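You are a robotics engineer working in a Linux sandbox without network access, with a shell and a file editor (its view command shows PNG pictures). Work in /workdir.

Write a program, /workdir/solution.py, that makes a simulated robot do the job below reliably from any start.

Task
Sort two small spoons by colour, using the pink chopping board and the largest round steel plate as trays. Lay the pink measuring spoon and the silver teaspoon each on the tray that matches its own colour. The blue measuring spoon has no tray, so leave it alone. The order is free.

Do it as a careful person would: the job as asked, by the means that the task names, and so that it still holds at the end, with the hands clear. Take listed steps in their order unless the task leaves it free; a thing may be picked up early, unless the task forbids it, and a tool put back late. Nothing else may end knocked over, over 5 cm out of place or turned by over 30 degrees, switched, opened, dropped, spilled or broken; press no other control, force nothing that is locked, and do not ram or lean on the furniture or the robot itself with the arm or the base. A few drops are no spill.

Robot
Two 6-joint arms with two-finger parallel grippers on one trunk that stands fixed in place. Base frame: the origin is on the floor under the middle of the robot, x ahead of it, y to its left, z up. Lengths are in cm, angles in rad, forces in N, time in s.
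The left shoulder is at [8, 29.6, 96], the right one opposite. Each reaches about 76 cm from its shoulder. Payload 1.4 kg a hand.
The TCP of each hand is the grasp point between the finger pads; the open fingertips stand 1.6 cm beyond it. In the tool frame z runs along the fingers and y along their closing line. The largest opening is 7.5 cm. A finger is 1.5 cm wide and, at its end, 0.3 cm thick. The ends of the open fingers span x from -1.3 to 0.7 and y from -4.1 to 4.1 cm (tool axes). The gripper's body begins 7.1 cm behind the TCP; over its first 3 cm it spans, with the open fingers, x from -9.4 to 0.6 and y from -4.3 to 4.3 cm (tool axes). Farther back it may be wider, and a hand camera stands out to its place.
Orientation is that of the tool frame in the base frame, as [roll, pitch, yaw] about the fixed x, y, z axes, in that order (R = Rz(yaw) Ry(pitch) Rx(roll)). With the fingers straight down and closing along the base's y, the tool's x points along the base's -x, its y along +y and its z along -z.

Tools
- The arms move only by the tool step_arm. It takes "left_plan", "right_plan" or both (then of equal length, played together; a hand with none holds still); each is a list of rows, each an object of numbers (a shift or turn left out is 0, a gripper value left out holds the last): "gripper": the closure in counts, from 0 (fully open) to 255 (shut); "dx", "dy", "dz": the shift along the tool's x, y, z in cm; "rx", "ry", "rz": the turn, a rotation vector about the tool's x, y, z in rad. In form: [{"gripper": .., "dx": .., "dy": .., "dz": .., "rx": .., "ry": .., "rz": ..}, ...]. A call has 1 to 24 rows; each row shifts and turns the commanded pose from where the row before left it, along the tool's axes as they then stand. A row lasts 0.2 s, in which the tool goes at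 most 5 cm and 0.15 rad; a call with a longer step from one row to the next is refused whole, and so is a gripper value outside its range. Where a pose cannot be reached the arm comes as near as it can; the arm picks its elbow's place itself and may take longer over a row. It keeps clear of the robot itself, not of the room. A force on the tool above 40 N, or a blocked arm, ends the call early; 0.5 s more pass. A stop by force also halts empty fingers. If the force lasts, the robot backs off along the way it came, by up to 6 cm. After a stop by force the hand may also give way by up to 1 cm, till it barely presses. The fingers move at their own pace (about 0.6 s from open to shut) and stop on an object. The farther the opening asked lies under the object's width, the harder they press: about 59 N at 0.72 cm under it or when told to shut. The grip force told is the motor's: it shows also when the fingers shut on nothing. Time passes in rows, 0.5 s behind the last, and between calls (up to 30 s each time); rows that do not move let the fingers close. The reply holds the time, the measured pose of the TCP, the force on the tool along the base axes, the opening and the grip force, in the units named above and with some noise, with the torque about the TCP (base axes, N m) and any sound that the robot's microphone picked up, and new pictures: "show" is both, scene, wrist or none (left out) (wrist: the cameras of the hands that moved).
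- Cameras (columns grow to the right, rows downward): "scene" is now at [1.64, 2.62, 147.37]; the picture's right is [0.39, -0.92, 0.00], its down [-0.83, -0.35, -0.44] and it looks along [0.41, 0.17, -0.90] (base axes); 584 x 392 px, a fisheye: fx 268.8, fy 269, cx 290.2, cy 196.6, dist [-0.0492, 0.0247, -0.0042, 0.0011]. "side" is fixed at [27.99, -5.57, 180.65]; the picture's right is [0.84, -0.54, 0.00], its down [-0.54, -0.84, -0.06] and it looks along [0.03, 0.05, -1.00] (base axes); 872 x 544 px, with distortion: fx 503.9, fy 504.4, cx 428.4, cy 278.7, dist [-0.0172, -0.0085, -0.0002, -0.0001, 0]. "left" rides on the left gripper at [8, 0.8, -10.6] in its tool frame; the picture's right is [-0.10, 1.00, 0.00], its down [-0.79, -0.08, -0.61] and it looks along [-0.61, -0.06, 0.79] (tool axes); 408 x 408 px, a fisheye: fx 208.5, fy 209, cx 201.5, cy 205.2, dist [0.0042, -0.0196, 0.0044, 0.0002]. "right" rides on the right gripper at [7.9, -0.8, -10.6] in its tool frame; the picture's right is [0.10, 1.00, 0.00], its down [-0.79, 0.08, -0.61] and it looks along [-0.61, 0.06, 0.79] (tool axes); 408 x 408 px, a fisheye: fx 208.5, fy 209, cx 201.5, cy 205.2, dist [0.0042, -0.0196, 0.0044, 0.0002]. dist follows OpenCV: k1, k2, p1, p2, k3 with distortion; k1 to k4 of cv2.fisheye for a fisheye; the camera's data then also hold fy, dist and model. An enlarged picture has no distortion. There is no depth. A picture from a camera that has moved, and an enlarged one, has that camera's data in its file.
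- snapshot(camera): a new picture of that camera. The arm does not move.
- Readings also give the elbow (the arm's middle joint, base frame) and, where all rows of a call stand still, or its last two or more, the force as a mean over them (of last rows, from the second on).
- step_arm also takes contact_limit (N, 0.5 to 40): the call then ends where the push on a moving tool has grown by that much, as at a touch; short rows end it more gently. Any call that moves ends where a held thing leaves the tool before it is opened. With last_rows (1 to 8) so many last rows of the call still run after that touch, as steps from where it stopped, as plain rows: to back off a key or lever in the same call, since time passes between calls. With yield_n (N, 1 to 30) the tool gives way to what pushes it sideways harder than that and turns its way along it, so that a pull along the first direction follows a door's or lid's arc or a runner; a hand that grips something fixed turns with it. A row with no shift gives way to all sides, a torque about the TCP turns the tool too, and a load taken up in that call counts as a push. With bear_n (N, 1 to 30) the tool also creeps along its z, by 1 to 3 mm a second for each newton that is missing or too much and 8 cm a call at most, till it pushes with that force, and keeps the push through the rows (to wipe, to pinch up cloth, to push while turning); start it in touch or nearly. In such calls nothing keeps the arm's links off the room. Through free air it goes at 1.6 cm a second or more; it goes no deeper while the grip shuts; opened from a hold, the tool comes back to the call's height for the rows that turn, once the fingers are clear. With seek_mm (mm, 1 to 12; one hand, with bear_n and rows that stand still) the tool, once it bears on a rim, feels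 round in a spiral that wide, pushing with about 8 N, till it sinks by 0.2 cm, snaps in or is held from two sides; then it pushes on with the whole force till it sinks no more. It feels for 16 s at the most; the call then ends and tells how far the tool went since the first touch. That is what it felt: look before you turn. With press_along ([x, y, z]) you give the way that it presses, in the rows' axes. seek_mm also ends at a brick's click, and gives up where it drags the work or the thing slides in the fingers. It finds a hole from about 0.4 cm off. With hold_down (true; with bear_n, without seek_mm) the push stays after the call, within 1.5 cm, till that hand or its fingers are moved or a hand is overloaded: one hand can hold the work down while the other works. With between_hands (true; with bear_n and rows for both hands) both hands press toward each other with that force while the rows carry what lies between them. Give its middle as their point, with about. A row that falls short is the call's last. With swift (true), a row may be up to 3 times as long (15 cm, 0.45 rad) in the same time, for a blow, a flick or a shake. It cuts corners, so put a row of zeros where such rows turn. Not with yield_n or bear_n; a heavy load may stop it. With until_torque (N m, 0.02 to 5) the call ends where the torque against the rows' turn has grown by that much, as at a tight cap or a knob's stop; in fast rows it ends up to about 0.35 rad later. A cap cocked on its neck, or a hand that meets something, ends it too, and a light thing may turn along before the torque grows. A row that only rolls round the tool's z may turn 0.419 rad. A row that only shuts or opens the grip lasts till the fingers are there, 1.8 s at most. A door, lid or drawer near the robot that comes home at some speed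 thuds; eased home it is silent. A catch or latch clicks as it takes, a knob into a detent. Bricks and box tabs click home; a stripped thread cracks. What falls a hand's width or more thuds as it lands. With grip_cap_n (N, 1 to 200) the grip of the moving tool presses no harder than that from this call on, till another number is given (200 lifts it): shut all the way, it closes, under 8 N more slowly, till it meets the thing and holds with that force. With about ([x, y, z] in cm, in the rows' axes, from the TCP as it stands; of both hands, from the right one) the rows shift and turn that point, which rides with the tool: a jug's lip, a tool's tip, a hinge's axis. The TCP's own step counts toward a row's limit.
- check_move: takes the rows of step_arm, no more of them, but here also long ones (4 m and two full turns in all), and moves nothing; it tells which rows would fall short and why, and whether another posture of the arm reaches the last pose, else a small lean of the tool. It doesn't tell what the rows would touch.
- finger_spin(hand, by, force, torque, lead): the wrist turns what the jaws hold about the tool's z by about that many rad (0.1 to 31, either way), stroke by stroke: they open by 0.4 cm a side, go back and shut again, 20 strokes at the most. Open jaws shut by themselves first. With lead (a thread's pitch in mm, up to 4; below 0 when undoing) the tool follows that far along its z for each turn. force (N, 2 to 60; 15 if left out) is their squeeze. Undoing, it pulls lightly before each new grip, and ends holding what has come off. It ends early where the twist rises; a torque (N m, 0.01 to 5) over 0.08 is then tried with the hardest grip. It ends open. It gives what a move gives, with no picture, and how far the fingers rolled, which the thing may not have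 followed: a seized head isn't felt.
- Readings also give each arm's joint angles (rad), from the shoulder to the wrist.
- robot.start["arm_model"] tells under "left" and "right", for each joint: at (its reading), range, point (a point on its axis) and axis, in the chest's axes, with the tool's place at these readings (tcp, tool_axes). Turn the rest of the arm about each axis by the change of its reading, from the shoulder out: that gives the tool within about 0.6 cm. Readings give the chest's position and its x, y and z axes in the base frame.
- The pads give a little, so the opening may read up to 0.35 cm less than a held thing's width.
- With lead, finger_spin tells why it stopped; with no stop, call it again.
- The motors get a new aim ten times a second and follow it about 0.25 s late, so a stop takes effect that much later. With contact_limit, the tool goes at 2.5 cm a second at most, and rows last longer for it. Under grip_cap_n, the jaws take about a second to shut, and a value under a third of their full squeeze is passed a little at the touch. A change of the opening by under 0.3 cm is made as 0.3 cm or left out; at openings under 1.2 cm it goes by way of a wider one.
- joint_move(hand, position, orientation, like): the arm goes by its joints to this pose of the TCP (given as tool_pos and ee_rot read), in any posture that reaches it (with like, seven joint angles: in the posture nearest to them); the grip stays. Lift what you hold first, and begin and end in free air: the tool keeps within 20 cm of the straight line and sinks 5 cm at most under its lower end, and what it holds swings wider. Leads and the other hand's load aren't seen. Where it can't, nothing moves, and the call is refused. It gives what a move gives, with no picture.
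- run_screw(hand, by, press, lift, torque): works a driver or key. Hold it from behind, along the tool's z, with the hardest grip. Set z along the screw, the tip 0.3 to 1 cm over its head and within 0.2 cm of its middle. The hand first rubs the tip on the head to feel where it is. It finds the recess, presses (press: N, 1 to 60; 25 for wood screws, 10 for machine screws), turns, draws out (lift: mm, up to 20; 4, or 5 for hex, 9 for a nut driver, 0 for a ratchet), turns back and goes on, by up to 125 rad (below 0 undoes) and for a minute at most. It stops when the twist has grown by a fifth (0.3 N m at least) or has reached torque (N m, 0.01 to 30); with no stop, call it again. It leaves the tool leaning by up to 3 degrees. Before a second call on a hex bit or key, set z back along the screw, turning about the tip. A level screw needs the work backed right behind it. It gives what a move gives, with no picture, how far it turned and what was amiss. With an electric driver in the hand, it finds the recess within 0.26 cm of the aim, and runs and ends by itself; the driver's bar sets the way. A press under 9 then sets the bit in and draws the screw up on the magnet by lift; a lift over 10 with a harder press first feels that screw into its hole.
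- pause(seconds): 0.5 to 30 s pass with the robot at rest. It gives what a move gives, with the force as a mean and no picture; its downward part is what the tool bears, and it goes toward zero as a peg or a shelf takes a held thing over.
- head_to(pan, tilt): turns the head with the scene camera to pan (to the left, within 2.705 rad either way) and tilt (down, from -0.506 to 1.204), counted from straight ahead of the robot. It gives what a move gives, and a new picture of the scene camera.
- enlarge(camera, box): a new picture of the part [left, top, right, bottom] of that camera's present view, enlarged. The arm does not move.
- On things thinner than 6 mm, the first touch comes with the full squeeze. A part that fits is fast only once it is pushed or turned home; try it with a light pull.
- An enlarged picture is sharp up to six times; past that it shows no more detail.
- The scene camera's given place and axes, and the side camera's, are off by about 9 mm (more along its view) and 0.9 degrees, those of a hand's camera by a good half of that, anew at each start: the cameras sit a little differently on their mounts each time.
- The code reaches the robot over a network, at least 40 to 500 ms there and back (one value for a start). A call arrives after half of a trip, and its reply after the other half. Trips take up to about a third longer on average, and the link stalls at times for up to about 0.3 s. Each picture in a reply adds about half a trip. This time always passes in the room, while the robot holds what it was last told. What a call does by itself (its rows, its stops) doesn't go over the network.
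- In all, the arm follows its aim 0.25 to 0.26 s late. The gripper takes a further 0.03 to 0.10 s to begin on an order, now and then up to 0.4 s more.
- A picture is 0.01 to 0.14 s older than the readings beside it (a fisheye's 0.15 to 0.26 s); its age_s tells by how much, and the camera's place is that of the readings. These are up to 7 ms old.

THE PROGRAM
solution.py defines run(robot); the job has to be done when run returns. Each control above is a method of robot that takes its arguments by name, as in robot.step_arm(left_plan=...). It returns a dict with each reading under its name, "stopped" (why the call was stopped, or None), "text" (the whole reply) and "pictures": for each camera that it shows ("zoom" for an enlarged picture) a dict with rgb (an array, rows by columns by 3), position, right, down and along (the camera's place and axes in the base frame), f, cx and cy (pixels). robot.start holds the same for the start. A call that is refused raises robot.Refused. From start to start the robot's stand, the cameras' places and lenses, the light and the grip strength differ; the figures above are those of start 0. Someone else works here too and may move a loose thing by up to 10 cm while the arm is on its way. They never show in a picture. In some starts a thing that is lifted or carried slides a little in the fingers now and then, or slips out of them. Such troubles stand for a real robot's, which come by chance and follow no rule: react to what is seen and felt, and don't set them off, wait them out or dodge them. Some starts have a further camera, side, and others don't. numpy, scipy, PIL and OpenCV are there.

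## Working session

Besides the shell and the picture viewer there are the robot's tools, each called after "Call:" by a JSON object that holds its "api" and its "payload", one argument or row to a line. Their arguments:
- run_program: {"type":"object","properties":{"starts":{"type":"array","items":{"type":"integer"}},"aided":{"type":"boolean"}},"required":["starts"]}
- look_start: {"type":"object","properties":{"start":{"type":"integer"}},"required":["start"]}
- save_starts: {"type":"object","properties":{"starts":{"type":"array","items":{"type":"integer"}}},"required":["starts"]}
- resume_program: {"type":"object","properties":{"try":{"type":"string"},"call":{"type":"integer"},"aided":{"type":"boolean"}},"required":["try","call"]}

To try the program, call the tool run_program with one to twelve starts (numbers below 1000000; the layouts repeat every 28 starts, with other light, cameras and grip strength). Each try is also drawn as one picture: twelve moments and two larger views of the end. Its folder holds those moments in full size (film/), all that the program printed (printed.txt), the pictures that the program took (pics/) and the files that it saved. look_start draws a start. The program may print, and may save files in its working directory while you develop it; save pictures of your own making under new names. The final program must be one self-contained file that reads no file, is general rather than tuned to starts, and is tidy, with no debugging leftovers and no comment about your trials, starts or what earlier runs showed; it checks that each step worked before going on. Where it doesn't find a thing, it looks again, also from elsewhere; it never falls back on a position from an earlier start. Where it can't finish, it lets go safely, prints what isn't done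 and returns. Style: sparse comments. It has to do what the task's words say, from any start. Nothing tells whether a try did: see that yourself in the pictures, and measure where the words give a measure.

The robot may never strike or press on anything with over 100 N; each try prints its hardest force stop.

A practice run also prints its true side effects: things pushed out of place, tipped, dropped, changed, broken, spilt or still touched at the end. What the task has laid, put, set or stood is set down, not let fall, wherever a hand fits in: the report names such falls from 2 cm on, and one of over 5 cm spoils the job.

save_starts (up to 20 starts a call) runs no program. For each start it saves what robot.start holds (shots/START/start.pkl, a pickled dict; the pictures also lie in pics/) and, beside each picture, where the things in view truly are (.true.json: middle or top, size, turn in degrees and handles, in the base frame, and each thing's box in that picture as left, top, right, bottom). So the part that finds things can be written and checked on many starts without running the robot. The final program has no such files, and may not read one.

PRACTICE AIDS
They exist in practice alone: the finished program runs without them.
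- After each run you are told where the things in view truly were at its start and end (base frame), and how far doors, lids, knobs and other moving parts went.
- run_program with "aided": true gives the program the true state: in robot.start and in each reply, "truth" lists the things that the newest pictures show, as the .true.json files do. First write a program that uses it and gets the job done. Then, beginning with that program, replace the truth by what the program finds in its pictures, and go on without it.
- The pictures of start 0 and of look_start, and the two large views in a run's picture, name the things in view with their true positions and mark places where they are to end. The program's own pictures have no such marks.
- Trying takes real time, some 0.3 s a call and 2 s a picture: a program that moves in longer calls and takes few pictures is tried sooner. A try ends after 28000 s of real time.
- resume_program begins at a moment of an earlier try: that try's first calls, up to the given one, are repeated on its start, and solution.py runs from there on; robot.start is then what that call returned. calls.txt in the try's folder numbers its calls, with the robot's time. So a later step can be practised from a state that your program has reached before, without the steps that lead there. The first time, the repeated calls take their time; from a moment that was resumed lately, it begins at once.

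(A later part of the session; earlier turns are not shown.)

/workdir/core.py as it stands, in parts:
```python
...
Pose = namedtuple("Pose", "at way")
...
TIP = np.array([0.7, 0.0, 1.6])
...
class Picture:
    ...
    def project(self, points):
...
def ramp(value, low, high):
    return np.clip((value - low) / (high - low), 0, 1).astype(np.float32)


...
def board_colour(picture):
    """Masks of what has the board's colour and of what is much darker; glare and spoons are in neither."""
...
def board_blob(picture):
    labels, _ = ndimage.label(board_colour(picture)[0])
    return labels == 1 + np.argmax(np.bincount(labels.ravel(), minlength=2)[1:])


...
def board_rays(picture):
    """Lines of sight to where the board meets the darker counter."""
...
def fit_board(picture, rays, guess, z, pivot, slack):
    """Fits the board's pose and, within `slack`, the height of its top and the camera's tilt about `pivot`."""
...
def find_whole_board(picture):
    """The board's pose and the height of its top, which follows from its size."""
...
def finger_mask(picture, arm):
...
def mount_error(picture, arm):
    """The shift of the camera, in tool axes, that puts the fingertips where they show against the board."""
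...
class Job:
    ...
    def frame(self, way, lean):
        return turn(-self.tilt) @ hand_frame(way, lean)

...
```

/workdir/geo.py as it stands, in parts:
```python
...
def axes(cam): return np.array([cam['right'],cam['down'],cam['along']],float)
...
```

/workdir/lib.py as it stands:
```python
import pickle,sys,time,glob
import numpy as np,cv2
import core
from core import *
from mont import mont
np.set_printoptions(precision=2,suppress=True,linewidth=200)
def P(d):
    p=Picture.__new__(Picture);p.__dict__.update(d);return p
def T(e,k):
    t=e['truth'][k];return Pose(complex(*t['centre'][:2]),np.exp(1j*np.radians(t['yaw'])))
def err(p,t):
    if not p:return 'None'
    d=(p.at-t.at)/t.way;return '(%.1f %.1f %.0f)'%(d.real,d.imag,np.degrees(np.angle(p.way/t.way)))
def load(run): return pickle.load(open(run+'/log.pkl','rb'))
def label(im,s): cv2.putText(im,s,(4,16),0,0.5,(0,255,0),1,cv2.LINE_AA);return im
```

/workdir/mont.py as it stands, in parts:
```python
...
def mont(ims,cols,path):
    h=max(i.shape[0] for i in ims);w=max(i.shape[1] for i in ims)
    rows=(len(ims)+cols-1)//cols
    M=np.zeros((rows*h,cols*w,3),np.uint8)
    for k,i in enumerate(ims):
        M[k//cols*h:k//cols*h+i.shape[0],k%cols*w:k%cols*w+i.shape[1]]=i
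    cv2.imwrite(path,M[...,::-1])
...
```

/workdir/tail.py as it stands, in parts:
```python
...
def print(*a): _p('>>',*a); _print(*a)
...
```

Call:
{"api": "run_program", "payload": {
  "starts": [28000,56003,84004,112005,140009,168010,196011,224014,252015,280016,308020,336021]
}}

```text
start 28000: the program ran to its end; ended at 378 s after 260 calls; force stops 0; side effects: measuring spoon was let fall 3 cm into its place; picture: runs/019_start28000/film.png
truly, at the start (base frame, cm): measuring spoon middle [37.1, 0.7, 77.2], turned -45.0 degrees; chopping board middle [55.9, 19.8, 76.6], turned -45.0 degrees; teaspoon middle [53.7, 17.7, 77.9], turned -45.0 degrees; large steel plate middle [31.8, 0.7, 77.2], turned -45.0 degrees; measuring spoon middle [47.2, -18.9, 76.6], turned -45.0 degrees; long spoon middle [59.7, -18.4, 88.0], turned -151.0 degrees; small spoon middle [57.8, -15.7, 82.3], turned -134.0 degrees; long spoon middle [63.0, -13.9, 88.0], turned 73.0 degrees; long spoon middle [61.5, -18.7, 86.1], turned -116.0 degrees; long spoon middle [61.9, -20.4, 88.0], turned -163.0 degrees; small spoon middle [60.6, -12.5, 81.4], turned 45.0 degrees; long spoon middle [63.9, -21.7, 87.0], turned -118.0 degrees; drink stirrer middle [66.0, -16.3, 89.8], turned 56.0 degrees; cutlery caddy middle [63.1, -17.8, 83.4], turned -45.0 degrees; drink stirrer middle [65.7, -23.5, 88.4], turned -136.0 degrees; long spoon middle [65.7, -24.2, 88.0], turned -97.0 degrees
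truly, at the end (base frame, cm): measuring spoon middle [57.9, 23.9, 78.1], turned -45.0 degrees; chopping board middle [55.9, 19.8, 76.6], turned -45.0 degrees; teaspoon middle [30.3, 0.1, 77.1], turned 83.0 degrees; large steel plate middle [32.6, -0.1, 77.2], turned -46.0 degrees; measuring spoon middle [47.2, -18.9, 76.6], turned -45.0 degrees; long spoon middle [59.7, -18.4, 88.0], turned -151.0 degrees; long spoon middle [61.9, -20.4, 88.0], turned -163.0 degrees
truly, parts that move: mixer safety pin slides from 0 (shut) to 4 (open) mm: -0 at the start, -0 to -0 on the way, -0 at the end
Looking again: the teaspoon slipped out of the fingers.
Looking again: the teaspoon slipped out of the fingers.
Looking again: the pink measuring spoon slipped out of the fingers.
Looking again: the pink measuring spoon slipped out of the fingers.
Done: both spoons lie on their trays.

start 56003: the program ran to its end; ended at 168 s after 121 calls; force stops 0; side effects: none; picture: runs/019_start56003/film.png
truly, at the start (base frame, cm): measuring spoon middle [37.1, 0.7, 77.2], turned -45.0 degrees; chopping board middle [55.9, 19.8, 76.6], turned -45.0 degrees; teaspoon middle [53.7, 17.7, 77.9], turned -45.0 degrees; large steel plate middle [31.8, 0.7, 77.2], turned -45.0 degrees; measuring spoon middle [47.2, -18.9, 76.6], turned -45.0 degrees; small spoon middle [57.8, -15.7, 82.3], turned -134.0 degrees; long spoon middle [59.7, -18.4, 88.0], turned -151.0 degrees; small spoon middle [60.6, -12.5, 81.4], turned 45.0 degrees; long spoon middle [63.0, -13.9, 88.0], turned 73.0 degrees; long spoon middle [61.5, -18.7, 86.1], turned -116.0 degrees; long spoon middle [61.9, -20.4, 88.0], turned -163.0 degrees; cutlery caddy middle [63.1, -17.8,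 83.4], turned -45.0 degrees; drink stirrer middle [66.0, -16.3, 89.8], turned 56.0 degrees; long spoon middle [63.9, -21.8, 87.0], turned -118.0 degrees; drink stirrer middle [65.7, -23.6, 88.4], turned -136.0 degrees; long spoon middle [66.7, -18.4, 87.4], turned 16.0 degrees
truly, at the end (base frame, cm): measuring spoon middle [54.6, 19.5, 78.1], turned -46.0 degrees; chopping board middle [55.9, 19.8, 76.6], turned -45.0 degrees; teaspoon middle [31.4, -0.6, 77.1], turned -62.0 degrees; large steel plate middle [32.5, 0.8, 77.2], turned -46.0 degrees; measuring spoon middle [47.2, -18.9, 76.6], turned -45.0 degrees
truly, parts that move: mixer safety pin slides from 0 (shut) to 4 (open) mm: -0 at the start, -0 to -0 on the way, -0 at the end; mixer drive coupling turns from 0 (shut) to 360 (open) degrees: 0 at the start, 0 to 0 on the way, 0 at the end
Done: both spoons lie on their trays.

start 84004: the program ran to its end; ended at 231 s after 160 calls; force stops 0; side effects: none; picture: runs/019_start84004/film.png
truly, at the start (base frame, cm): measuring spoon middle [44.2, 0.7, 77.2], turned -45.0 degrees; chopping board middle [62.9, 19.8, 76.6], turned -45.0 degrees; teaspoon middle [60.8, 17.7, 77.9], turned -45.0 degrees; large steel plate middle [38.9, 0.7, 77.2], turned -45.0 degrees; measuring spoon middle [54.3, -18.9, 76.6], turned -45.0 degrees; small spoon middle [64.9, -15.7, 82.3], turned -134.0 degrees; long spoon middle [66.7, -18.4, 88.0], turned -151.0 degrees; long spoon middle [68.5, -18.7, 86.1], turned -116.0 degrees; small spoon middle [67.7, -12.5, 81.4], turned 45.0 degrees; long spoon middle [68.9, -20.4, 88.0], turned -163.0 degrees; long spoon middle [70.0, -13.9, 88.0], turned 73.0 degrees; long spoon middle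 [71.0, -21.8, 87.0], turned -118.0 degrees; cutlery caddy middle [70.1, -17.8, 83.4], turned -45.0 degrees; drink stirrer middle [73.1, -16.3, 89.8], turned 56.0 degrees; drink stirrer middle [72.7, -23.6, 88.4], turned -136.0 degrees; long spoon middle [72.7, -24.3, 88.0], turned -97.0 degrees
truly, at the end (base frame, cm): measuring spoon middle [56.1, 12.4, 78.1], turned -43.0 degrees; chopping board middle [62.9, 19.8, 76.6], turned -45.0 degrees; teaspoon middle [38.3, -1.3, 77.1], turned -50.0 degrees; large steel plate middle [39.7, 0.8, 77.2], turned -45.0 degrees
Looking again: the teaspoon slipped out of the fingers.
Done: both spoons lie on their trays.

start 112005: the program ran to its end; ended at 172 s after 122 calls; force stops 0; side effects: none; picture: runs/019_start112005/film.png
truly, at the start (base frame, cm): measuring spoon middle [40.6, -2.9, 77.2], turned -45.0 degrees; chopping board middle [59.4, 16.3, 76.6], turned -45.0 degrees; teaspoon middle [57.3, 14.2, 77.9], turned -45.0 degrees; large steel plate middle [35.4, -2.8, 77.2], turned -45.0 degrees; measuring spoon middle [50.7, -22.4, 76.6], turned -45.0 degrees; small spoon middle [61.3, -19.3, 82.3], turned -134.0 degrees; long spoon middle [63.2, -21.9, 88.0], turned -151.0 degrees; small spoon middle [64.1, -16.0, 81.4], turned 45.0 degrees; long spoon middle [65.0, -22.2, 86.1], turned -116.0 degrees; long spoon middle [66.5, -17.4, 88.0], turned 73.0 degrees; long spoon middle [65.4, -23.9, 88.0], turned -163.0 degrees; cutlery caddy middle [66.6, -21.3, 83.4], turned -45.0 degrees; long spoon middle [67.4, -25.3, 87.0], turned -118.0 degrees; drink stirrer middle [69.5, -19.8, 89.8], turned 56.0 degrees; drink stirrer middle [69.2, -27.1, 88.4], turned -136.0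 degrees; long spoon middle [70.3, -21.9, 87.4], turned 16.0 degrees
truly, at the end (base frame, cm): measuring spoon middle [55.3, 13.3, 78.1], turned -23.0 degrees; chopping board middle [59.4, 16.3, 76.6], turned -45.0 degrees; teaspoon middle [34.1, -4.6, 77.1], turned -63.0 degrees; large steel plate middle [35.9, -2.9, 77.2], turned -46.0 degrees; measuring spoon middle [50.7, -22.4, 76.6], turned -45.0 degrees; long spoon middle [63.2, -21.9, 88.0], turned -151.0 degrees
Done: both spoons lie on their trays.

start 140009: the program ran to its end; ended at 239 s after 153 calls; force stops 0; side effects: none; picture: runs/019_start140009/film.png
truly, at the start (base frame, cm): measuring spoon middle [37.1, 0.7, 77.2], turned -45.0 degrees; chopping board middle [55.9, 19.8, 76.6], turned -45.0 degrees; teaspoon middle [53.7, 17.7, 77.9], turned -45.0 degrees; large steel plate middle [31.8, 0.7, 77.2], turned -45.0 degrees; measuring spoon middle [47.2, -18.9, 76.6], turned -45.0 degrees; long spoon middle [59.7, -18.4, 88.0], turned -151.0 degrees; small spoon middle [57.8, -15.7, 82.3], turned -134.0 degrees; long spoon middle [61.5, -18.7, 86.1], turned -116.0 degrees; long spoon middle [61.9, -20.4, 88.0], turned -163.0 degrees; long spoon middle [63.0, -13.9, 88.0], turned 73.0 degrees; small spoon middle [60.6, -12.5, 81.4], turned 45.0 degrees; long spoon middle [63.9, -21.8, 87.0], turned -118.0 degrees; drink stirrer middle [66.0, -16.3, 89.8], turned 56.0 degrees; cutlery caddy middle [63.1, -17.8, 83.4], turned -45.0 degrees; drink stirrer middle [65.7, -23.6, 88.4], turned -136.0 degrees; long spoon middle [65.7, -24.3, 88.0], turned -97.0 degrees
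truly, at the end (base frame, cm): measuring spoon middle [56.3, 20.3, 78.1], turned -42.0 degrees; chopping board middle [55.9, 19.8, 76.6], turned -45.0 degrees; teaspoon middle [30.7, 0.1, 77.1], turned -62.0 degrees; large steel plate middle [31.7, 0.0, 77.2], turned -44.0 degrees; measuring spoon middle [47.2, -18.9, 76.6], turned -45.0 degrees; long spoon middle [59.7, -18.4, 88.0], turned -151.0 degrees; long spoon middle [61.9, -20.4, 88.0], turned -163.0 degrees
truly, parts that move: mixer safety pin slides from 0 (shut) to 4 (open) mm: -0 at the start, -0 to -0 on the way, -0 at the end; mixer drive coupling turns from 0 (shut) to 360 (open) degrees: 0 at the start, 0 to 0 on the way, 0 at the end
Looking again: the teaspoon slipped out of the fingers.
Done: both spoons lie on their trays.

start 168010: the program ran to its end; ended at 197 s after 131 calls; force stops 0; side effects: none; picture: runs/019_start168010/film.png
truly, at the start (base frame, cm): measuring spoon middle [44.2, 0.7, 77.2], turned -45.0 degrees; chopping board middle [62.9, 19.8, 76.6], turned -45.0 degrees; teaspoon middle [60.8, 17.7, 77.9], turned -45.0 degrees; large steel plate middle [38.9, 0.7, 77.2], turned -45.0 degrees; measuring spoon middle [54.3, -18.9, 76.6], turned -45.0 degrees
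truly, at the end (base frame, cm): measuring spoon middle [59.6, 17.6, 78.1], turned -44.0 degrees; chopping board middle [62.9, 19.8, 76.6], turned -45.0 degrees; teaspoon middle [38.1, -0.3, 77.1], turned -60.0 degrees; large steel plate middle [39.2, 0.5, 77.2], turned -44.0 degrees
truly, parts that move: mixer drive coupling turns from 0 (shut) to 360 (open) degrees: 0 at the start, 0 to 0 on the way, 0 at the end
Done: both spoons lie on their trays.

start 196011: the program ran to its end; ended at 174 s after 126 calls; force stops 0; side effects: none; picture: runs/019_start196011/film.png
truly, at the start (base frame, cm): measuring spoon middle [40.6, -2.9, 77.2], turned -45.0 degrees; chopping board middle [59.4, 16.3, 76.6], turned -45.0 degrees; teaspoon middle [57.3, 14.1, 77.9], turned -45.0 degrees; large steel plate middle [35.4, -2.8, 77.2], turned -45.0 degrees; measuring spoon middle [50.7, -22.5, 76.6], turned -45.0 degrees; small spoon middle [61.3, -19.3, 82.3], turned -134.0 degrees; long spoon middle [63.2, -21.9, 88.0], turned -151.0 degrees; long spoon middle [66.5, -17.4, 88.0], turned 73.0 degrees; small spoon middle [64.1, -16.1, 81.4], turned 45.0 degrees; long spoon middle [65.0, -22.3, 86.1], turned -116.0 degrees; long spoon middle [65.4, -24.0, 88.0], turned -163.0 degrees; drink stirrer middle [69.5, -19.8, 89.8], turned 56.0 degrees; cutlery caddy middle [66.6, -21.4, 83.4], turned -45.0 degrees; long spoon middle [67.4, -25.3, 87.0], turned -118.0 degrees; drink stirrer middle [69.2, -27.1, 88.4], turned -136.0 degrees; long spoon middle [70.2, -21.9, 87.4], turned 16.0 degrees
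truly, at the end (base frame, cm): measuring spoon middle [56.7, 15.1, 78.1], turned -43.0 degrees; chopping board middle [59.4, 16.3, 76.6], turned -45.0 degrees; teaspoon middle [34.7, -4.6, 77.1], turned -62.0 degrees; large steel plate middle [35.8, -2.9, 77.2], turned -46.0 degrees; measuring spoon middle [50.7, -22.5, 76.6], turned -45.0 degrees
Done: both spoons lie on their trays.

start 224014: the program ran to its end; ended at 204 s after 127 calls; force stops 0; side effects: none; picture: runs/019_start224014/film.png
truly, at the start (base frame, cm): measuring spoon middle [44.2, 0.7, 77.2], turned -45.0 degrees; chopping board middle [62.9, 19.8, 76.6], turned -45.0 degrees; teaspoon middle [60.8, 17.7, 77.9], turned -45.0 degrees; large steel plate middle [38.9, 0.7, 77.2], turned -45.0 degrees; measuring spoon middle [54.3, -18.9, 76.6], turned -45.0 degrees; long spoon middle [66.7, -18.4, 88.0], turned -151.0 degrees; long spoon middle [68.9, -20.4, 88.0], turned -163.0 degrees; long spoon middle [71.0, -21.8, 87.0], turned -118.0 degrees; drink stirrer middle [72.7, -23.6, 88.4], turned -136.0 degrees; long spoon middle [72.7, -24.3, 88.0], turned -97.0 degrees; long spoon middle [68.5, -18.7, 86.1], turned -116.0 degrees; small spoon middle [64.9, -15.7, 82.3], turned -134.0 degrees
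truly, at the end (base frame, cm): measuring spoon middle [56.7, 13.7, 78.1], turned -44.0 degrees; chopping board middle [63.0, 19.8, 76.6], turned -45.0 degrees; teaspoon middle [38.6, -0.6, 77.1], turned -62.0 degrees; large steel plate middle [39.6, 0.8, 77.2], turned -46.0 degrees
truly, parts that move: mixer rotor turns from 0 (shut) to 360 (open) degrees: 0 at the start, 0 to 0 on the way, 0 at the end
Done: both spoons lie on their trays.

start 252015: the program ran to its end; ended at 258 s after 171 calls; force stops 0; side effects: none; picture: runs/019_start252015/film.png
truly, at the start (base frame, cm): measuring spoon middle [40.6, -2.9, 77.2], turned -45.0 degrees; chopping board middle [59.4, 16.3, 76.6], turned -45.0 degrees; teaspoon middle [57.3, 14.2, 77.9], turned -45.0 degrees; large steel plate middle [35.4, -2.8, 77.2], turned -45.0 degrees; measuring spoon middle [50.7, -22.4, 76.6], turned -45.0 degrees; small spoon middle [61.3, -19.3, 82.3], turned -134.0 degrees; long spoon middle [63.2, -21.9, 88.0], turned -151.0 degrees; small spoon middle [64.1, -16.0, 81.4], turned 45.0 degrees; long spoon middle [66.5, -17.4, 88.0], turned 73.0 degrees; long spoon middle [65.0, -22.2, 86.1], turned -116.0 degrees; long spoon middle [65.4, -23.9, 88.0], turned -163.0 degrees; cutlery caddy middle [66.6, -21.3, 83.4], turned -45.0 degrees; long spoon middle [67.4, -25.3, 87.0], turned -118.0 degrees; drink stirrer middle [69.5, -19.8, 89.8], turned 56.0 degrees; drink stirrer middle [69.2, -27.1, 88.4], turned -136.0 degrees; long spoon middle [70.3, -21.9, 87.4], turned 16.0 degrees
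truly, at the end (base frame, cm): measuring spoon middle [57.6, 16.7, 78.1], turned -41.0 degrees; chopping board middle [59.4, 16.3, 76.6], turned -45.0 degrees; teaspoon middle [35.4, -3.9, 77.1], turned -48.0 degrees; large steel plate middle [35.7, -2.7, 77.2], turned -44.0 degrees; measuring spoon middle [50.7, -22.4, 76.6], turned -45.0 degrees
truly, parts that move: mixer safety pin slides from 0 (shut) to 4 (open) mm: -0 at the start, -0 to -0 on the way, -0 at the end; mixer drive coupling turns from 0 (shut) to 360 (open) degrees: 0 at the start, 0 to 0 on the way, 0 at the end; mixer rotor turns from 0 (shut) to 360 (open) degrees: 0 at the start, 0 to 0 on the way, 0 at the end
Looking again: the teaspoon is not where it was seen.
Looking again: the teaspoon slipped out of the fingers.
Done: both spoons lie on their trays.

start 280016: the program ran to its end; ended at 393 s after 272 calls; force stops 0; side effects: none; picture: runs/019_start280016/film.png
truly, at the start (base frame, cm): measuring spoon middle [44.2, 0.7, 77.2], turned -45.0 degrees; chopping board middle [62.9, 19.8, 76.6], turned -45.0 degrees; teaspoon middle [60.8, 17.7, 77.9], turned -45.0 degrees; large steel plate middle [38.9, 0.7, 77.2], turned -45.0 degrees; measuring spoon middle [54.3, -18.9, 76.6], turned -45.0 degrees; long spoon middle [66.7, -18.4, 88.0], turned -151.0 degrees; long spoon middle [68.9, -20.4, 88.0], turned -163.0 degrees; long spoon middle [71.0, -21.7, 87.0], turned -118.0 degrees; drink stirrer middle [72.7, -23.5, 88.4], turned -136.0 degrees; long spoon middle [72.8, -24.2, 88.0], turned -97.0 degrees; long spoon middle [68.5, -18.7, 86.1], turned -116.0 degrees; small spoon middle [64.9, -15.7, 82.3], turned -134.0 degrees
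truly, at the end (base frame, cm): measuring spoon middle [56.7, 14.7, 78.1], turned -26.0 degrees; chopping board middle [62.9, 19.8, 76.6], turned -45.0 degrees; teaspoon middle [37.3, -0.6, 77.1], turned -69.0 degrees; large steel plate middle [38.8, -0.2, 77.2], turned -46.0 degrees
truly, parts that move: mixer safety pin slides from 0 (shut) to 4 (open) mm: -0 at the start, -0 to -0 on the way, -0 at the end; mixer drive coupling turns from 0 (shut) to 360 (open) degrees: 0 at the start, 0 to 0 on the way, 0 at the end
Looking again: the teaspoon slipped out of the fingers.
Looking again: the teaspoon slipped out of the fingers.
Looking again: the pink measuring spoon slipped out of the fingers.
Done: both spoons lie on their trays.

start 308020: the program ran to its end; ended at 674 s after 329 calls; force stops 0; side effects: none; picture: runs/019_start308020/film.png
truly, at the start (base frame, cm): measuring spoon middle [40.6, -2.9, 77.2], turned -45.0 degrees; chopping board middle [59.4, 16.3, 76.6], turned -45.0 degrees; teaspoon middle [57.3, 14.1, 77.9], turned -45.0 degrees; large steel plate middle [35.4, -2.8, 77.2], turned -45.0 degrees; measuring spoon middle [50.7, -22.5, 76.6], turned -45.0 degrees; small spoon middle [61.3, -19.3, 82.3], turned -134.0 degrees; long spoon middle [63.2, -21.9, 88.0], turned -151.0 degrees; small spoon middle [64.1, -16.1, 81.4], turned 45.0 degrees; long spoon middle [65.0, -22.3, 86.1], turned -116.0 degrees; long spoon middle [66.5, -17.4, 88.0], turned 73.0 degrees; long spoon middle [65.4, -24.0, 88.0], turned -163.0 degrees; cutlery caddy middle [66.6, -21.4, 83.4], turned -45.0 degrees; long spoon middle [67.4, -25.3, 87.0], turned -118.0 degrees; drink stirrer middle [69.5, -19.8, 89.8], turned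 56.0 degrees; drink stirrer middle [69.2, -27.1, 88.4], turned -136.0 degrees; long spoon middle [70.2, -21.9, 87.4], turned 16.0 degrees
truly, at the end (base frame, cm): measuring spoon middle [40.6, -2.9, 77.2], turned -45.0 degrees; chopping board middle [59.4, 16.3, 76.6], turned -45.0 degrees; teaspoon middle [57.3, 14.1, 77.9], turned -45.0 degrees; large steel plate middle [35.4, -2.8, 77.2], turned -45.0 degrees; measuring spoon middle [50.7, -22.5, 76.6], turned -45.0 degrees
truly, parts that move: mixer safety pin slides from 0 (shut) to 4 (open) mm: -0 at the start, -0 to -0 on the way, -0 at the end; mixer drive coupling turns from 0 (shut) to 360 (open) degrees: 0 at the start, 0 to 0 on the way, 0 at the end; mixer rotor turns from 0 (shut) to 360 (open) degrees: 0 at the start, 0 to 0 on the way, 0 at the end
Looking again: the hand camera could not be calibrated on the board.
Looking again: the hand camera could not be calibrated on the board.
Looking again: the hand camera could not be calibrated on the board.
Looking again: the hand camera could not be calibrated on the board.
Looking again: the hand camera could not be calibrated on the board.
Looking again: the hand camera could not be calibrated on the board.
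Looking again: the hand camera could not be calibrated on the board.
Looking again: the hand camera could not be calibrated on the board.
Looking again: the hand camera could not be calibrated on the board.
Looking again: the hand camera could not be calibrated on the board.
Looking again: the hand camera could not be calibrated on the board.
Looking again: the hand camera could not be calibrated on the board.
Looking again: the hand camera could not be calibrated on the board.
Looking again: the hand camera could not be calibrated on the board.
Looking again: the hand camera could not be calibrated on the board.
Looking again: the hand camera could not be calibrated on the board.
Looking again: the hand camera could not be calibrated on the board.
Looking again: the hand camera could not be calibrated on the board.
Not done: the teaspoon is not seen on the plate.
Not done: the pink measuring spoon is not seen on the board.

start 336021: the program ran to its end; ended at 171 s after 123 calls; force stops 0; side effects: none; picture: runs/019_start336021/film.png
truly, at the start (base frame, cm): measuring spoon middle [40.6, -2.9, 77.2], turned -45.0 degrees; chopping board middle [59.4, 16.3, 76.6], turned -45.0 degrees; teaspoon middle [57.3, 14.1, 77.9], turned -45.0 degrees; large steel plate middle [35.4, -2.8, 77.2], turned -45.0 degrees; measuring spoon middle [50.7, -22.5, 76.6], turned -45.0 degrees; small spoon middle [61.3, -19.3, 82.3], turned -134.0 degrees; long spoon middle [63.2, -21.9, 88.0], turned -151.0 degrees; small spoon middle [64.1, -16.1, 81.4], turned 45.0 degrees; long spoon middle [65.0, -22.3, 86.1], turned -116.0 degrees; long spoon middle [66.5, -17.4, 88.0], turned 73.0 degrees; long spoon middle [65.4, -24.0, 88.0], turned -163.0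 degrees; cutlery caddy middle [66.6, -21.4, 83.4], turned -45.0 degrees; drink stirrer middle [69.5, -19.8, 89.8], turned 56.0 degrees; drink stirrer middle [69.2, -27.1, 88.4], turned -136.0 degrees; long spoon middle [69.2, -27.8, 88.0], turned -97.0 degrees; long spoon middle [70.2, -21.9, 87.4], turned 16.0 degrees
truly, at the end (base frame, cm): measuring spoon middle [58.3, 15.7, 78.1], turned -42.0 degrees; chopping board middle [59.4, 16.3, 76.6], turned -45.0 degrees; teaspoon middle [34.6, -2.8, 77.1], turned -62.0 degrees; large steel plate middle [35.2, -3.3, 77.2], turned -44.0 degrees; measuring spoon middle [50.7, -22.5, 76.6], turned -45.0 degrees
truly, parts that move: mixer safety pin slides from 0 (shut) to 4 (open) mm: -0 at the start, -0 to -0 on the way, -0 at the end; mixer drive coupling turns from 0 (shut) to 360 (open) degrees: 0 at the start, 0 to 0 on the way, 0 at the end
Done: both spoons lie on their trays.
```

```bash
cd /workdir && cmp solution.py core.py && ls runs/019_start308020/pics | grep png | head -40 | tr '\n' ' '; cat mont.py; cat runs/019_start308020/pics/$(ls runs/019_start308020/pics | grep left.json | sed -n 2p)
```

```text
000_left.png 000_right.png 000_scene.png 000_side.png 006_scene.png 007_zoom.png 011_left.png 012_left.png 015_left.png 016_left.png 019_left.png 020_left.png 022_left.png 024_left.png 026_left.png 027_left.png 030_scene.png 031_zoom.png 034_left.png 035_left.png 037_left.png 039_left.png 041_left.png 042_left.png 045_left.png 046_left.png 049_left.png 050_left.png 053_scene.png 054_zoom.png 057_left.png 058_left.png 060_left.png 062_left.png 064_left.png 065_left.png 068_left.png 069_left.png 072_left.png 073_left.png import pickle,sys,cv2,numpy as np
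def mont(ims,cols,path):
    h=max(i.shape[0] for i in ims);w=max(i.shape[1] for i in ims)
    rows=(len(ims)+cols-1)//cols
    M=np.zeros((rows*h,cols*w,3),np.uint8)
    for k,i in enumerate(ims):
        M[k//cols*h:k//cols*h+i.shape[0],k%cols*w:k%cols*w+i.shape[1]]=i
    cv2.imwrite(path,M[...,::-1])
if __name__=='__main__':
    for a in range(0,36,9):
        ims=[]
        for s in range(a,a+9):
            st=pickle.load(open(f'shots/{s}/start.pkl','rb'))
            im=st['pictures']['scene']['rgb'].copy()
            cv2.putText(im,str(s),(5,25),0,0.8,(0,255,0),2)
            ims.append(im)
        mont(ims,3,f'v/scene{a}.png')
{"position": [42.63, 30.19, 96.86], "right": [0.7638, 0.6442, 0.0393], "down": [0.3405, -0.4539, 0.8235], "along": [0.5483, -0.6156, -0.566], "f": 208.5, "cx": 201.5, "cy": 205.2, "fy": 209.0, "dist": [0.0042, -0.0196, 0.0044, 0.0002], "model": "fisheye", "age_s": 0.204}
```

```bash
cd /workdir && cat > an40.py <<'E'
from lib import *
import json,os
d='runs/019_start308020/pics/'
def pic(f):
    j=json.load(open(f[:-4]+'.json'));j['rgb']=cv2.imread(f)[...,::-1].copy();return Picture(j)
ims=[];ms=[]
for n in ('012','016','020','024','027'):
    p=pic(d+n+'_left.png');ims.append(label(p.rgb.copy(),n))
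    b,dark=board_colour(p);m=np.zeros_like(p.rgb);m[dark]=(0,0,120);m[b]=(200,0,0);m[board_blob(p)]=(255,255,0);ms.append(m)
    r=board_rays(p);print(n,None if r is None else len(r))
mont(ims+ms,5,'v/b.png')
E
python an40.py
```

```text
012 189
016 235
020 193
024 236
027 221
```

View /workdir/v/b.png

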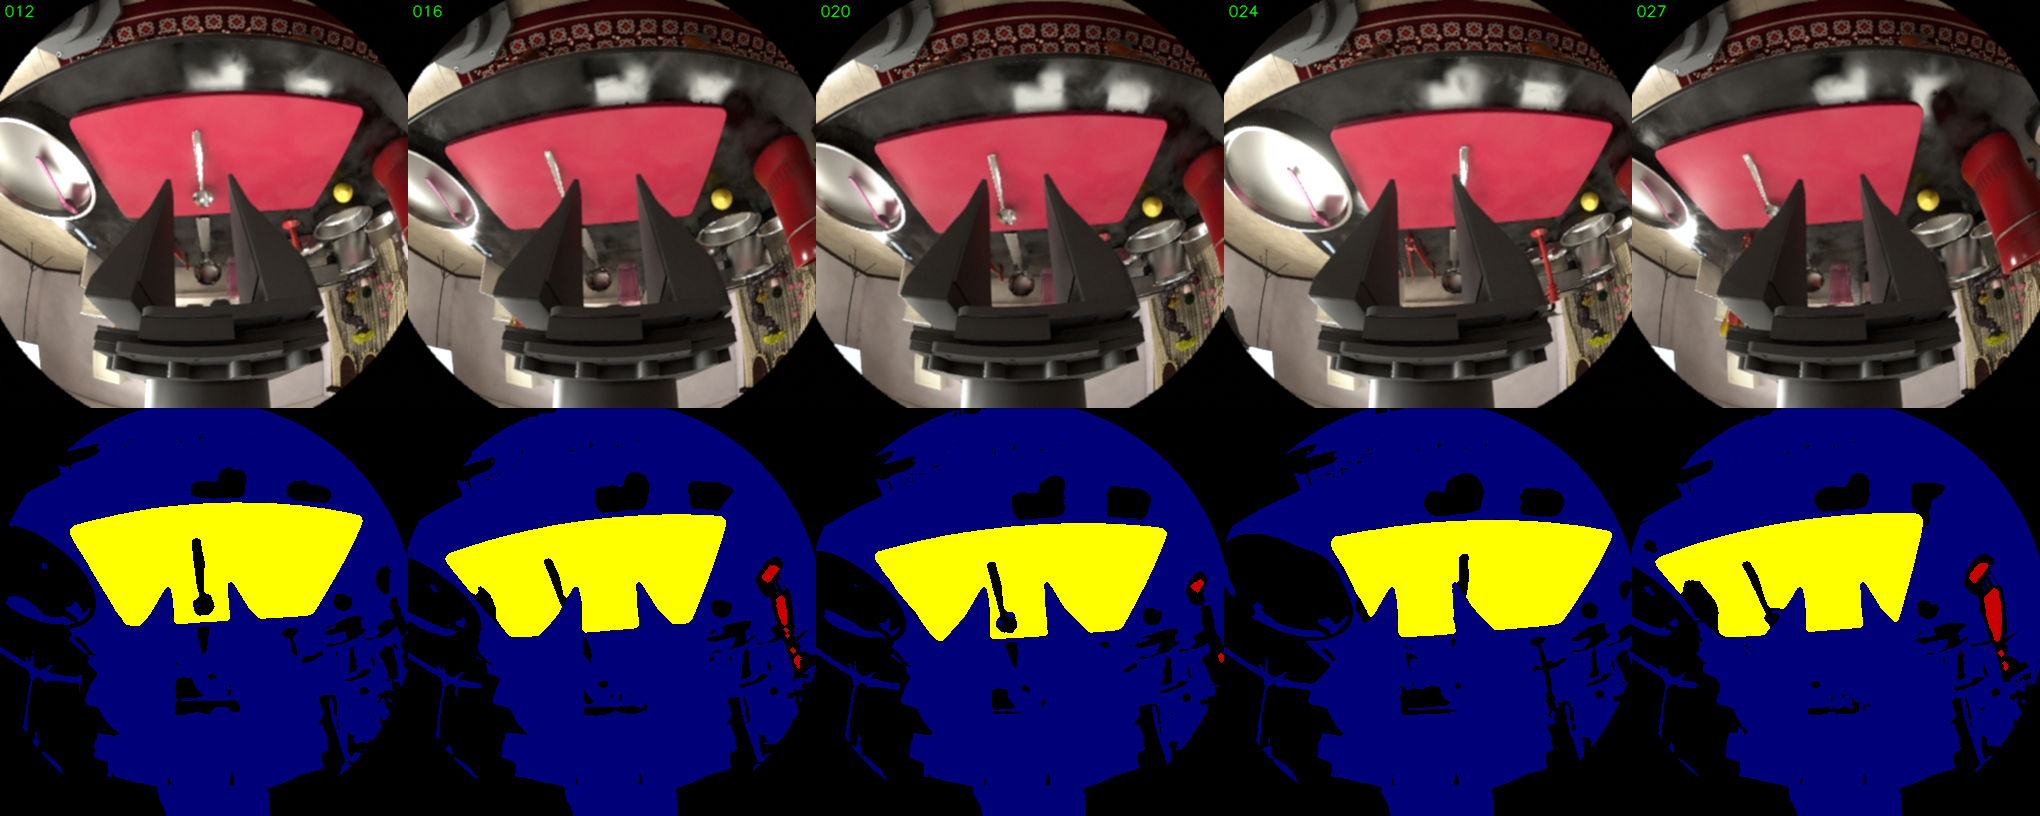

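Call:
{"api": "save_starts", "payload": {
  "starts": [308020]
}}

```text
shots/308020: start.pkl, pics/000_scene.true.json, pics/000_right.true.json, pics/000_left.true.json, pics/000_side.true.json
```

```bash
cd /workdir && cat > an41.py <<'E'
from lib import *
import json,os
d='runs/019_start308020/pics/'
def pic(f):
    j=json.load(open(f[:-4]+'.json'));j['rgb']=cv2.imread(f)[...,::-1].copy();return Picture(j)
class R: pass
r=R();r.start=pickle.load(open('shots/308020/start.pkl','rb'))
J=Job(r);a=J.arm;p0=Picture(r.start['pictures']['left'])
A=p0.axes@a.frame;O=a.frame.T@(p0.position-a.tcp);print(O,A)
ims=[]
for n in ('011','015','019','022','026'):
    p=pic(d+n+'_left.png');u,_,v=np.linalg.svd(p.axes.T@A);a.frame=u@v;a.tcp=p.position-a.frame@O;a.tip=a.tcp+a.frame@TIP;a.gap=3.38
    column, row = np.round(p.project(a.tip)).astype(int)
    M=finger_mask(p,a);pattern = M[row - 12:row + 22, column - 45:column + 45].astype(np.float32)
    red = p.rgb[row - 36:row + 46, column - 69:column + 69, 0]
    dark = 1 - ramp(red / np.percentile(red, 65), 0.45, 0.8)
    _, score, _, place = cv2.minMaxLoc(cv2.matchTemplate(dark, pattern, cv2.TM_CCOEFF_NORMED))
    m=mount_error(p,a);print(n,a.tip,score,place,m)
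    im=p.rgb.copy();im[cv2.morphologyEx(M,cv2.MORPH_GRADIENT,np.ones((2,2)))>0]=(0,255,0)
    ims.append(cv2.resize(im[row-50:row+60,column-80:column+80],None,fx=2.5,fy=2.5,interpolation=cv2.INTER_NEAREST))
    if m is not None:p.position+=a.frame@m
    p.clear[cv2.dilate(finger_mask(p,a), np.ones((5, 5), np.uint8)) > 0] = 0
    print('  ',fit_board(p,board_rays(p),Pose(59.4+16.3j,np.exp(-.785j)),77.2,a.tip,[6,.2,.2]))
z=pic(d+'007_zoom.png');print(find_whole_board(z))
mont(ims,5,'v/b.png')
E
sleep 20; python an41.py
```

```text
[  7.82   0.81 -10.64] [[-0.1   1.   -0.  ]
 [-0.79 -0.08 -0.61]
 [-0.61 -0.06  0.79]]
011 [49.63 22.28 87.4 ] 0.6423577070236206 (22, 16) None
   (Pose(at=(58.385365089743075+17.07565959215321j), way=np.complex128(0.6869536493580756-0.7267012340939172j)), np.float64(77.76670173259997), array([-0.02, -0.01,  0.  ]))
015 [53.6  28.03 86.98] 0.6916991472244263 (22, 15) None
   (Pose(at=(58.306796631795685+17.267596313728895j), way=np.complex128(0.6905175305898346-0.7233156571982368j)), np.float64(77.7895437397169), array([-0.02, -0.01,  0.  ]))
019 [50.65 25.39 86.17] 0.6845227479934692 (22, 16) None
   (Pose(at=(58.3643288310683+17.14557702898106j), way=np.complex128(0.688288096806533-0.7254374513315677j)), np.float64(77.90740537665356), array([-0.03, -0.01,  0.  ]))
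022 [45.59 20.3  86.45] 0.6900737285614014 (22, 16) None
   (Pose(at=(58.59775867275279+17.281632646325964j), way=np.complex128(0.6880111920258328-0.7257000755458087j)), np.float64(77.89111157240997), array([-0.02, -0.01,  0.  ]))
026 [56.1  30.31 87.18] 0.6903274059295654 (22, 16) None
   (Pose(at=(58.31472047046914+17.341527266312468j), way=np.complex128(0.6899399410621174-0.7238666159778347j)), np.float64(77.79293268217991), array([-0.02, -0.01,  0.  ]))
(Pose(at=np.complex128(59.630645322001534+16.283960590266023j), way=np.complex128(-0.707574535239218+0.7066387175077548j)), np.float64(78.28066038430012))
```

View /workdir/v/b.png

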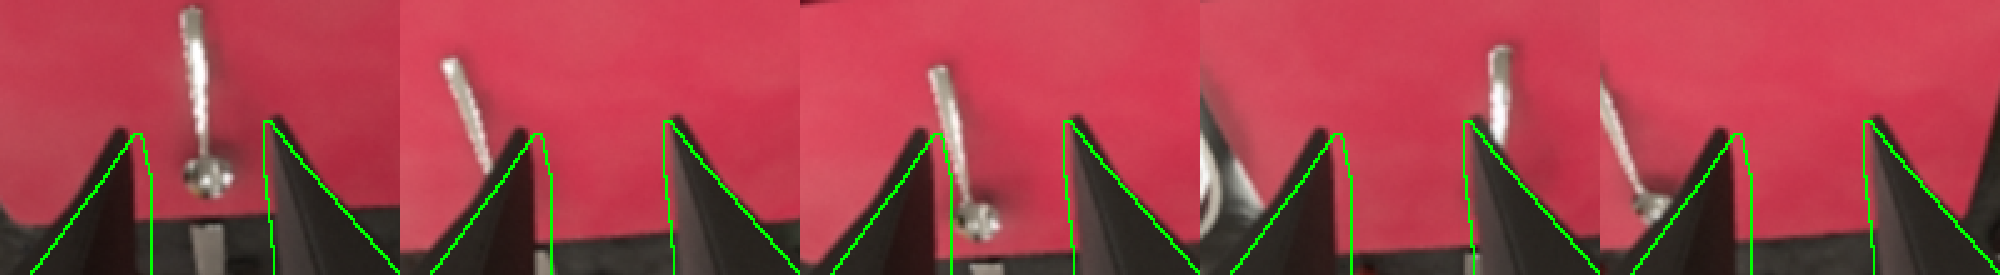

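```bash
cd /workdir && grep -h " mount " runs/01[0-6]*/trace.txt | awk '{$1="";print}' | sort | uniq | head -80 | column -c 200; grep -c "mount None" runs/01[0-6]*/trace.txt | grep -v ":0"
```

```text
bash: column: command not found
```

```bash
cd /workdir && cat > an42.py <<'E'
from lib import *
import json,os,re
def pic(f):
    j=json.load(open(f[:-4]+'.json'));j['rgb']=cv2.imread(f)[...,::-1].copy();return Picture(j)
class R: pass
r=R();r.start=pickle.load(open('shots/308020/start.pkl','rb'))
J=Job(r);a=J.arm;p0=Picture(r.start['pictures']['left'])
A=p0.axes@a.frame;O=a.frame.T@(p0.position-a.tcp)
def setarm(p,gap=3.38):
    u,_,v=np.linalg.svd(p.axes.T@A);a.frame=u@v;a.tcp=p.position-a.frame@O;a.tip=a.tcp+a.frame@TIP;a.gap=gap
def match(p):
    column, row = np.round(p.project(a.tip)).astype(int)
    M=finger_mask(p,a);pattern = M[row - 12:row + 22, column - 45:column + 45].astype(np.float32)
    red = p.rgb[row - 36:row + 46, column - 69:column + 69, 0]
    dark = 1 - ramp(red / np.percentile(red, 65), 0.45, 0.8)
    _, score, _, place = cv2.minMaxLoc(cv2.matchTemplate(dark, pattern, cv2.TM_CCOEFF_NORMED))
    return score,place
def firsts():
    seen=set()
    for run in sorted(glob.glob('runs/01[1-9]_*')+glob.glob('runs/0[2-9]*')):
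        s=run.split('start')[1]
        fs=sorted(glob.glob(run+'/pics/*_left.png'))
        if s in seen or len(fs)<3:continue
        seen.add(s);yield s,fs[1]
if __name__=='__main__':
  for s,f in firsts():
    p=pic(f);setarm(p);pos=p.position.copy();u=(a.tip-pos)/np.linalg.norm(a.tip-pos)
    s0=match(p);res=[]
    for d in np.arange(-4,4.1,.25):
        p.position=pos+d*u;res.append((*match(p),d))
    p.position=pos;rg=[]
    for g in np.arange(2.4,4.6,.1):
        a.gap=g;rg.append((*match(p),g))
    b=max(res);c=max(rg)
    print('%7s base %.2f %s | closer %.2f -> %.2f %s | gap %.1f -> %.2f %s'%(s,s0[0],s0[1],b[2],b[0],b[1],c[2],c[0],c[1]),p.focal[0])
E
python an42.py
```

```text
     17 base 0.85 (33, 34) | closer -0.25 -> 0.85 (33, 33) | gap 3.4 -> 0.85 (33, 34) 208.5
     21 base 0.87 (17, 28) | closer 0.25 -> 0.88 (17, 28) | gap 3.4 -> 0.87 (17, 28) 208.5
     22 base 0.88 (17, 25) | closer 0.50 -> 0.92 (17, 26) | gap 3.5 -> 0.91 (17, 26) 208.5
     23 base 0.85 (21, 26) | closer 0.25 -> 0.86 (21, 26) | gap 3.4 -> 0.85 (21, 26) 208.5
     24 base 0.76 (24, 22) | closer 1.25 -> 0.85 (24, 25) | gap 3.7 -> 0.85 (24, 25) 208.5
     25 base 0.79 (29, 20) | closer 1.25 -> 0.88 (29, 23) | gap 3.7 -> 0.89 (29, 23) 208.5
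     26 base 0.85 (18, 17) | closer 1.00 -> 0.93 (19, 19) | gap 3.7 -> 0.93 (19, 19) 208.5
     27 base 0.91 (37, 25) | closer 0.25 -> 0.91 (37, 26) | gap 3.4 -> 0.91 (37, 25) 208.5
     14 base 0.82 (23, 32) | closer 0.50 -> 0.84 (24, 34) | gap 3.5 -> 0.84 (24, 34) 208.5
     28 base 0.81 (22, 25) | closer 0.75 -> 0.85 (23, 27) | gap 3.6 -> 0.85 (23, 27) 208.5
     29 base 0.82 (30, 21) | closer 1.50 -> 0.95 (30, 24) | gap 3.8 -> 0.94 (30, 24) 208.5
     30 base 0.88 (33, 25) | closer 0.75 -> 0.93 (33, 26) | gap 3.6 -> 0.93 (33, 26) 208.5
     31 base 0.79 (30, 21) | closer 1.50 -> 0.94 (30, 25) | gap 3.8 -> 0.94 (30, 25) 208.5
     32 base 0.91 (26, 26) | closer 0.00 -> 0.91 (26, 26) | gap 3.4 -> 0.90 (26, 26) 208.5
     33 base 0.86 (30, 29) | closer 0.75 -> 0.90 (30, 31) | gap 3.6 -> 0.90 (30, 31) 208.5
     34 base 0.82 (28, 14) | closer 1.25 -> 0.90 (28, 17) | gap 3.7 -> 0.91 (28, 17) 208.5
     35 base 0.89 (23, 20) | closer 0.25 -> 0.89 (23, 20) | gap 3.4 -> 0.88 (23, 20) 208.5
     36 base 0.74 (22, 22) | closer 2.00 -> 0.91 (22, 27) | gap 3.9 -> 0.92 (22, 27) 208.5
     37 base 0.92 (25, 28) | closer 0.00 -> 0.92 (25, 28) | gap 3.4 -> 0.91 (25, 28) 208.5
     38 base 0.80 (35, 29) | closer 1.00 -> 0.87 (35, 32) | gap 3.7 -> 0.87 (35, 32) 208.5
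     39 base 0.84 (25, 33) | closer 0.50 -> 0.85 (25, 34) | gap 3.5 -> 0.85 (25, 34) 208.5
    101 base 0.73 (24, 22) | closer 1.50 -> 0.88 (24, 26) | gap 3.8 -> 0.88 (24, 26) 208.5
   1010 base 0.69 (17, 17) | closer 2.25 -> 0.94 (17, 24) | gap 4.1 -> 0.94 (17, 24) 208.5
   1111 base 0.86 (35, 29) | closer -0.50 -> 0.88 (34, 27) | gap 3.3 -> 0.88 (35, 28) 208.5
   1212 base 0.87 (12, 33) | closer 0.25 -> 0.89 (13, 33) | gap 3.5 -> 0.89 (13, 34) 208.5
    202 base 0.87 (33, 26) | closer 0.75 -> 0.89 (32, 27) | gap 3.6 -> 0.89 (32, 27) 208.5
    303 base 0.81 (26, 38) | closer -0.25 -> 0.81 (26, 37) | gap 3.3 -> 0.81 (26, 37) 208.5
    404 base 0.83 (28, 31) | closer 0.25 -> 0.84 (28, 32) | gap 3.4 -> 0.83 (28, 31) 208.5
    505 base 0.84 (18, 21) | closer 0.75 -> 0.90 (18, 23) | gap 3.6 -> 0.90 (18, 23) 208.5
    606 base 0.85 (22, 20) | closer 0.75 -> 0.90 (22, 22) | gap 3.6 -> 0.90 (22, 22) 208.5
    707 base 0.67 (20, 33) | closer 1.75 -> 0.83 (20, 39) | gap 3.9 -> 0.83 (20, 39) 208.5
    808 base 0.69 (15, 29) | closer 1.25 -> 0.79 (16, 32) | gap 3.7 -> 0.79 (16, 31) 208.5
    909 base 0.90 (24, 28) | closer 0.25 -> 0.91 (24, 28) | gap 3.5 -> 0.91 (24, 29) 208.5
 112005 base 0.85 (22, 20) | closer 0.25 -> 0.86 (22, 21) | gap 3.4 -> 0.85 (22, 20) 208.5
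 140009 base 0.90 (32, 19) | closer 0.75 -> 0.95 (32, 20) | gap 3.6 -> 0.95 (32, 21) 208.5
 168010 base 0.84 (28, 27) | closer 0.75 -> 0.90 (28, 28) | gap 3.6 -> 0.89 (28, 28) 208.5
 196011 base 0.83 (24, 36) | closer 0.25 -> 0.84 (24, 36) | gap 3.4 -> 0.83 (24, 36) 208.5
 224014 base 0.74 (29, 23) | closer 1.50 -> 0.89 (29, 27) | gap 3.8 -> 0.89 (29, 27) 208.5
 252015 base 0.88 (19, 24) | closer 0.75 -> 0.92 (19, 26) | gap 3.6 -> 0.92 (19, 26) 208.5
  28000 base 0.85 (24, 29) | closer -0.50 -> 0.88 (24, 27) | gap 3.3 -> 0.87 (24, 28) 208.5
 280016 base 0.81 (20, 26) | closer 0.75 -> 0.85 (21, 27) | gap 3.6 -> 0.86 (21, 28) 208.5
 308020 base 0.64 (22, 16) | closer 2.25 -> 0.90 (23, 22) | gap 4.1 -> 0.89 (23, 22) 208.5
 336021 base 0.91 (31, 27) | closer 0.50 -> 0.93 (31, 28) | gap 3.5 -> 0.93 (31, 28) 208.5
  56003 base 0.83 (36, 32) | closer -0.50 -> 0.85 (36, 31) | gap 3.3 -> 0.84 (36, 31) 208.5
  84004 base 0.75 (25, 15) | closer 1.50 -> 0.87 (25, 19) | gap 3.8 -> 0.87 (25, 19) 208.5
```

```bash
cd /workdir && cat > an43.py <<'E'
from an42 import *
ims=[]
for run in ('019_start56003','019_start308020','015_start1010','015_start707'):
    p=pic('runs/%s/pics/000_left.png'%run);setarm(p,7.5)
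    im=np.clip(p.rgb.astype(float)**.7*5.3,0,255).astype(np.uint8);im[cv2.morphologyEx(finger_mask(p,a),cv2.MORPH_GRADIENT,np.ones((2,2)))>0]=(0,255,0)
    ims.append(label(cv2.resize(im[130:,40:380],None,fx=1.5,fy=1.5),run))
for run in ('019_start56003','019_start308020','015_start1010','015_start707'):
    p=pic(sorted(glob.glob('runs/%s/pics/*_left.png'%run))[1]);setarm(p,3.38)
    im=np.clip(p.rgb.astype(float)**.7*5.3,0,255).astype(np.uint8);im[cv2.morphologyEx(finger_mask(p,a),cv2.MORPH_GRADIENT,np.ones((2,2)))>0]=(0,255,0)
    ims.append(label(cv2.resize(im[130:,40:380],None,fx=1.5,fy=1.5),run))
mont(ims,4,'v/b.png')
E
python an43.py
```

```text
(no output)
```

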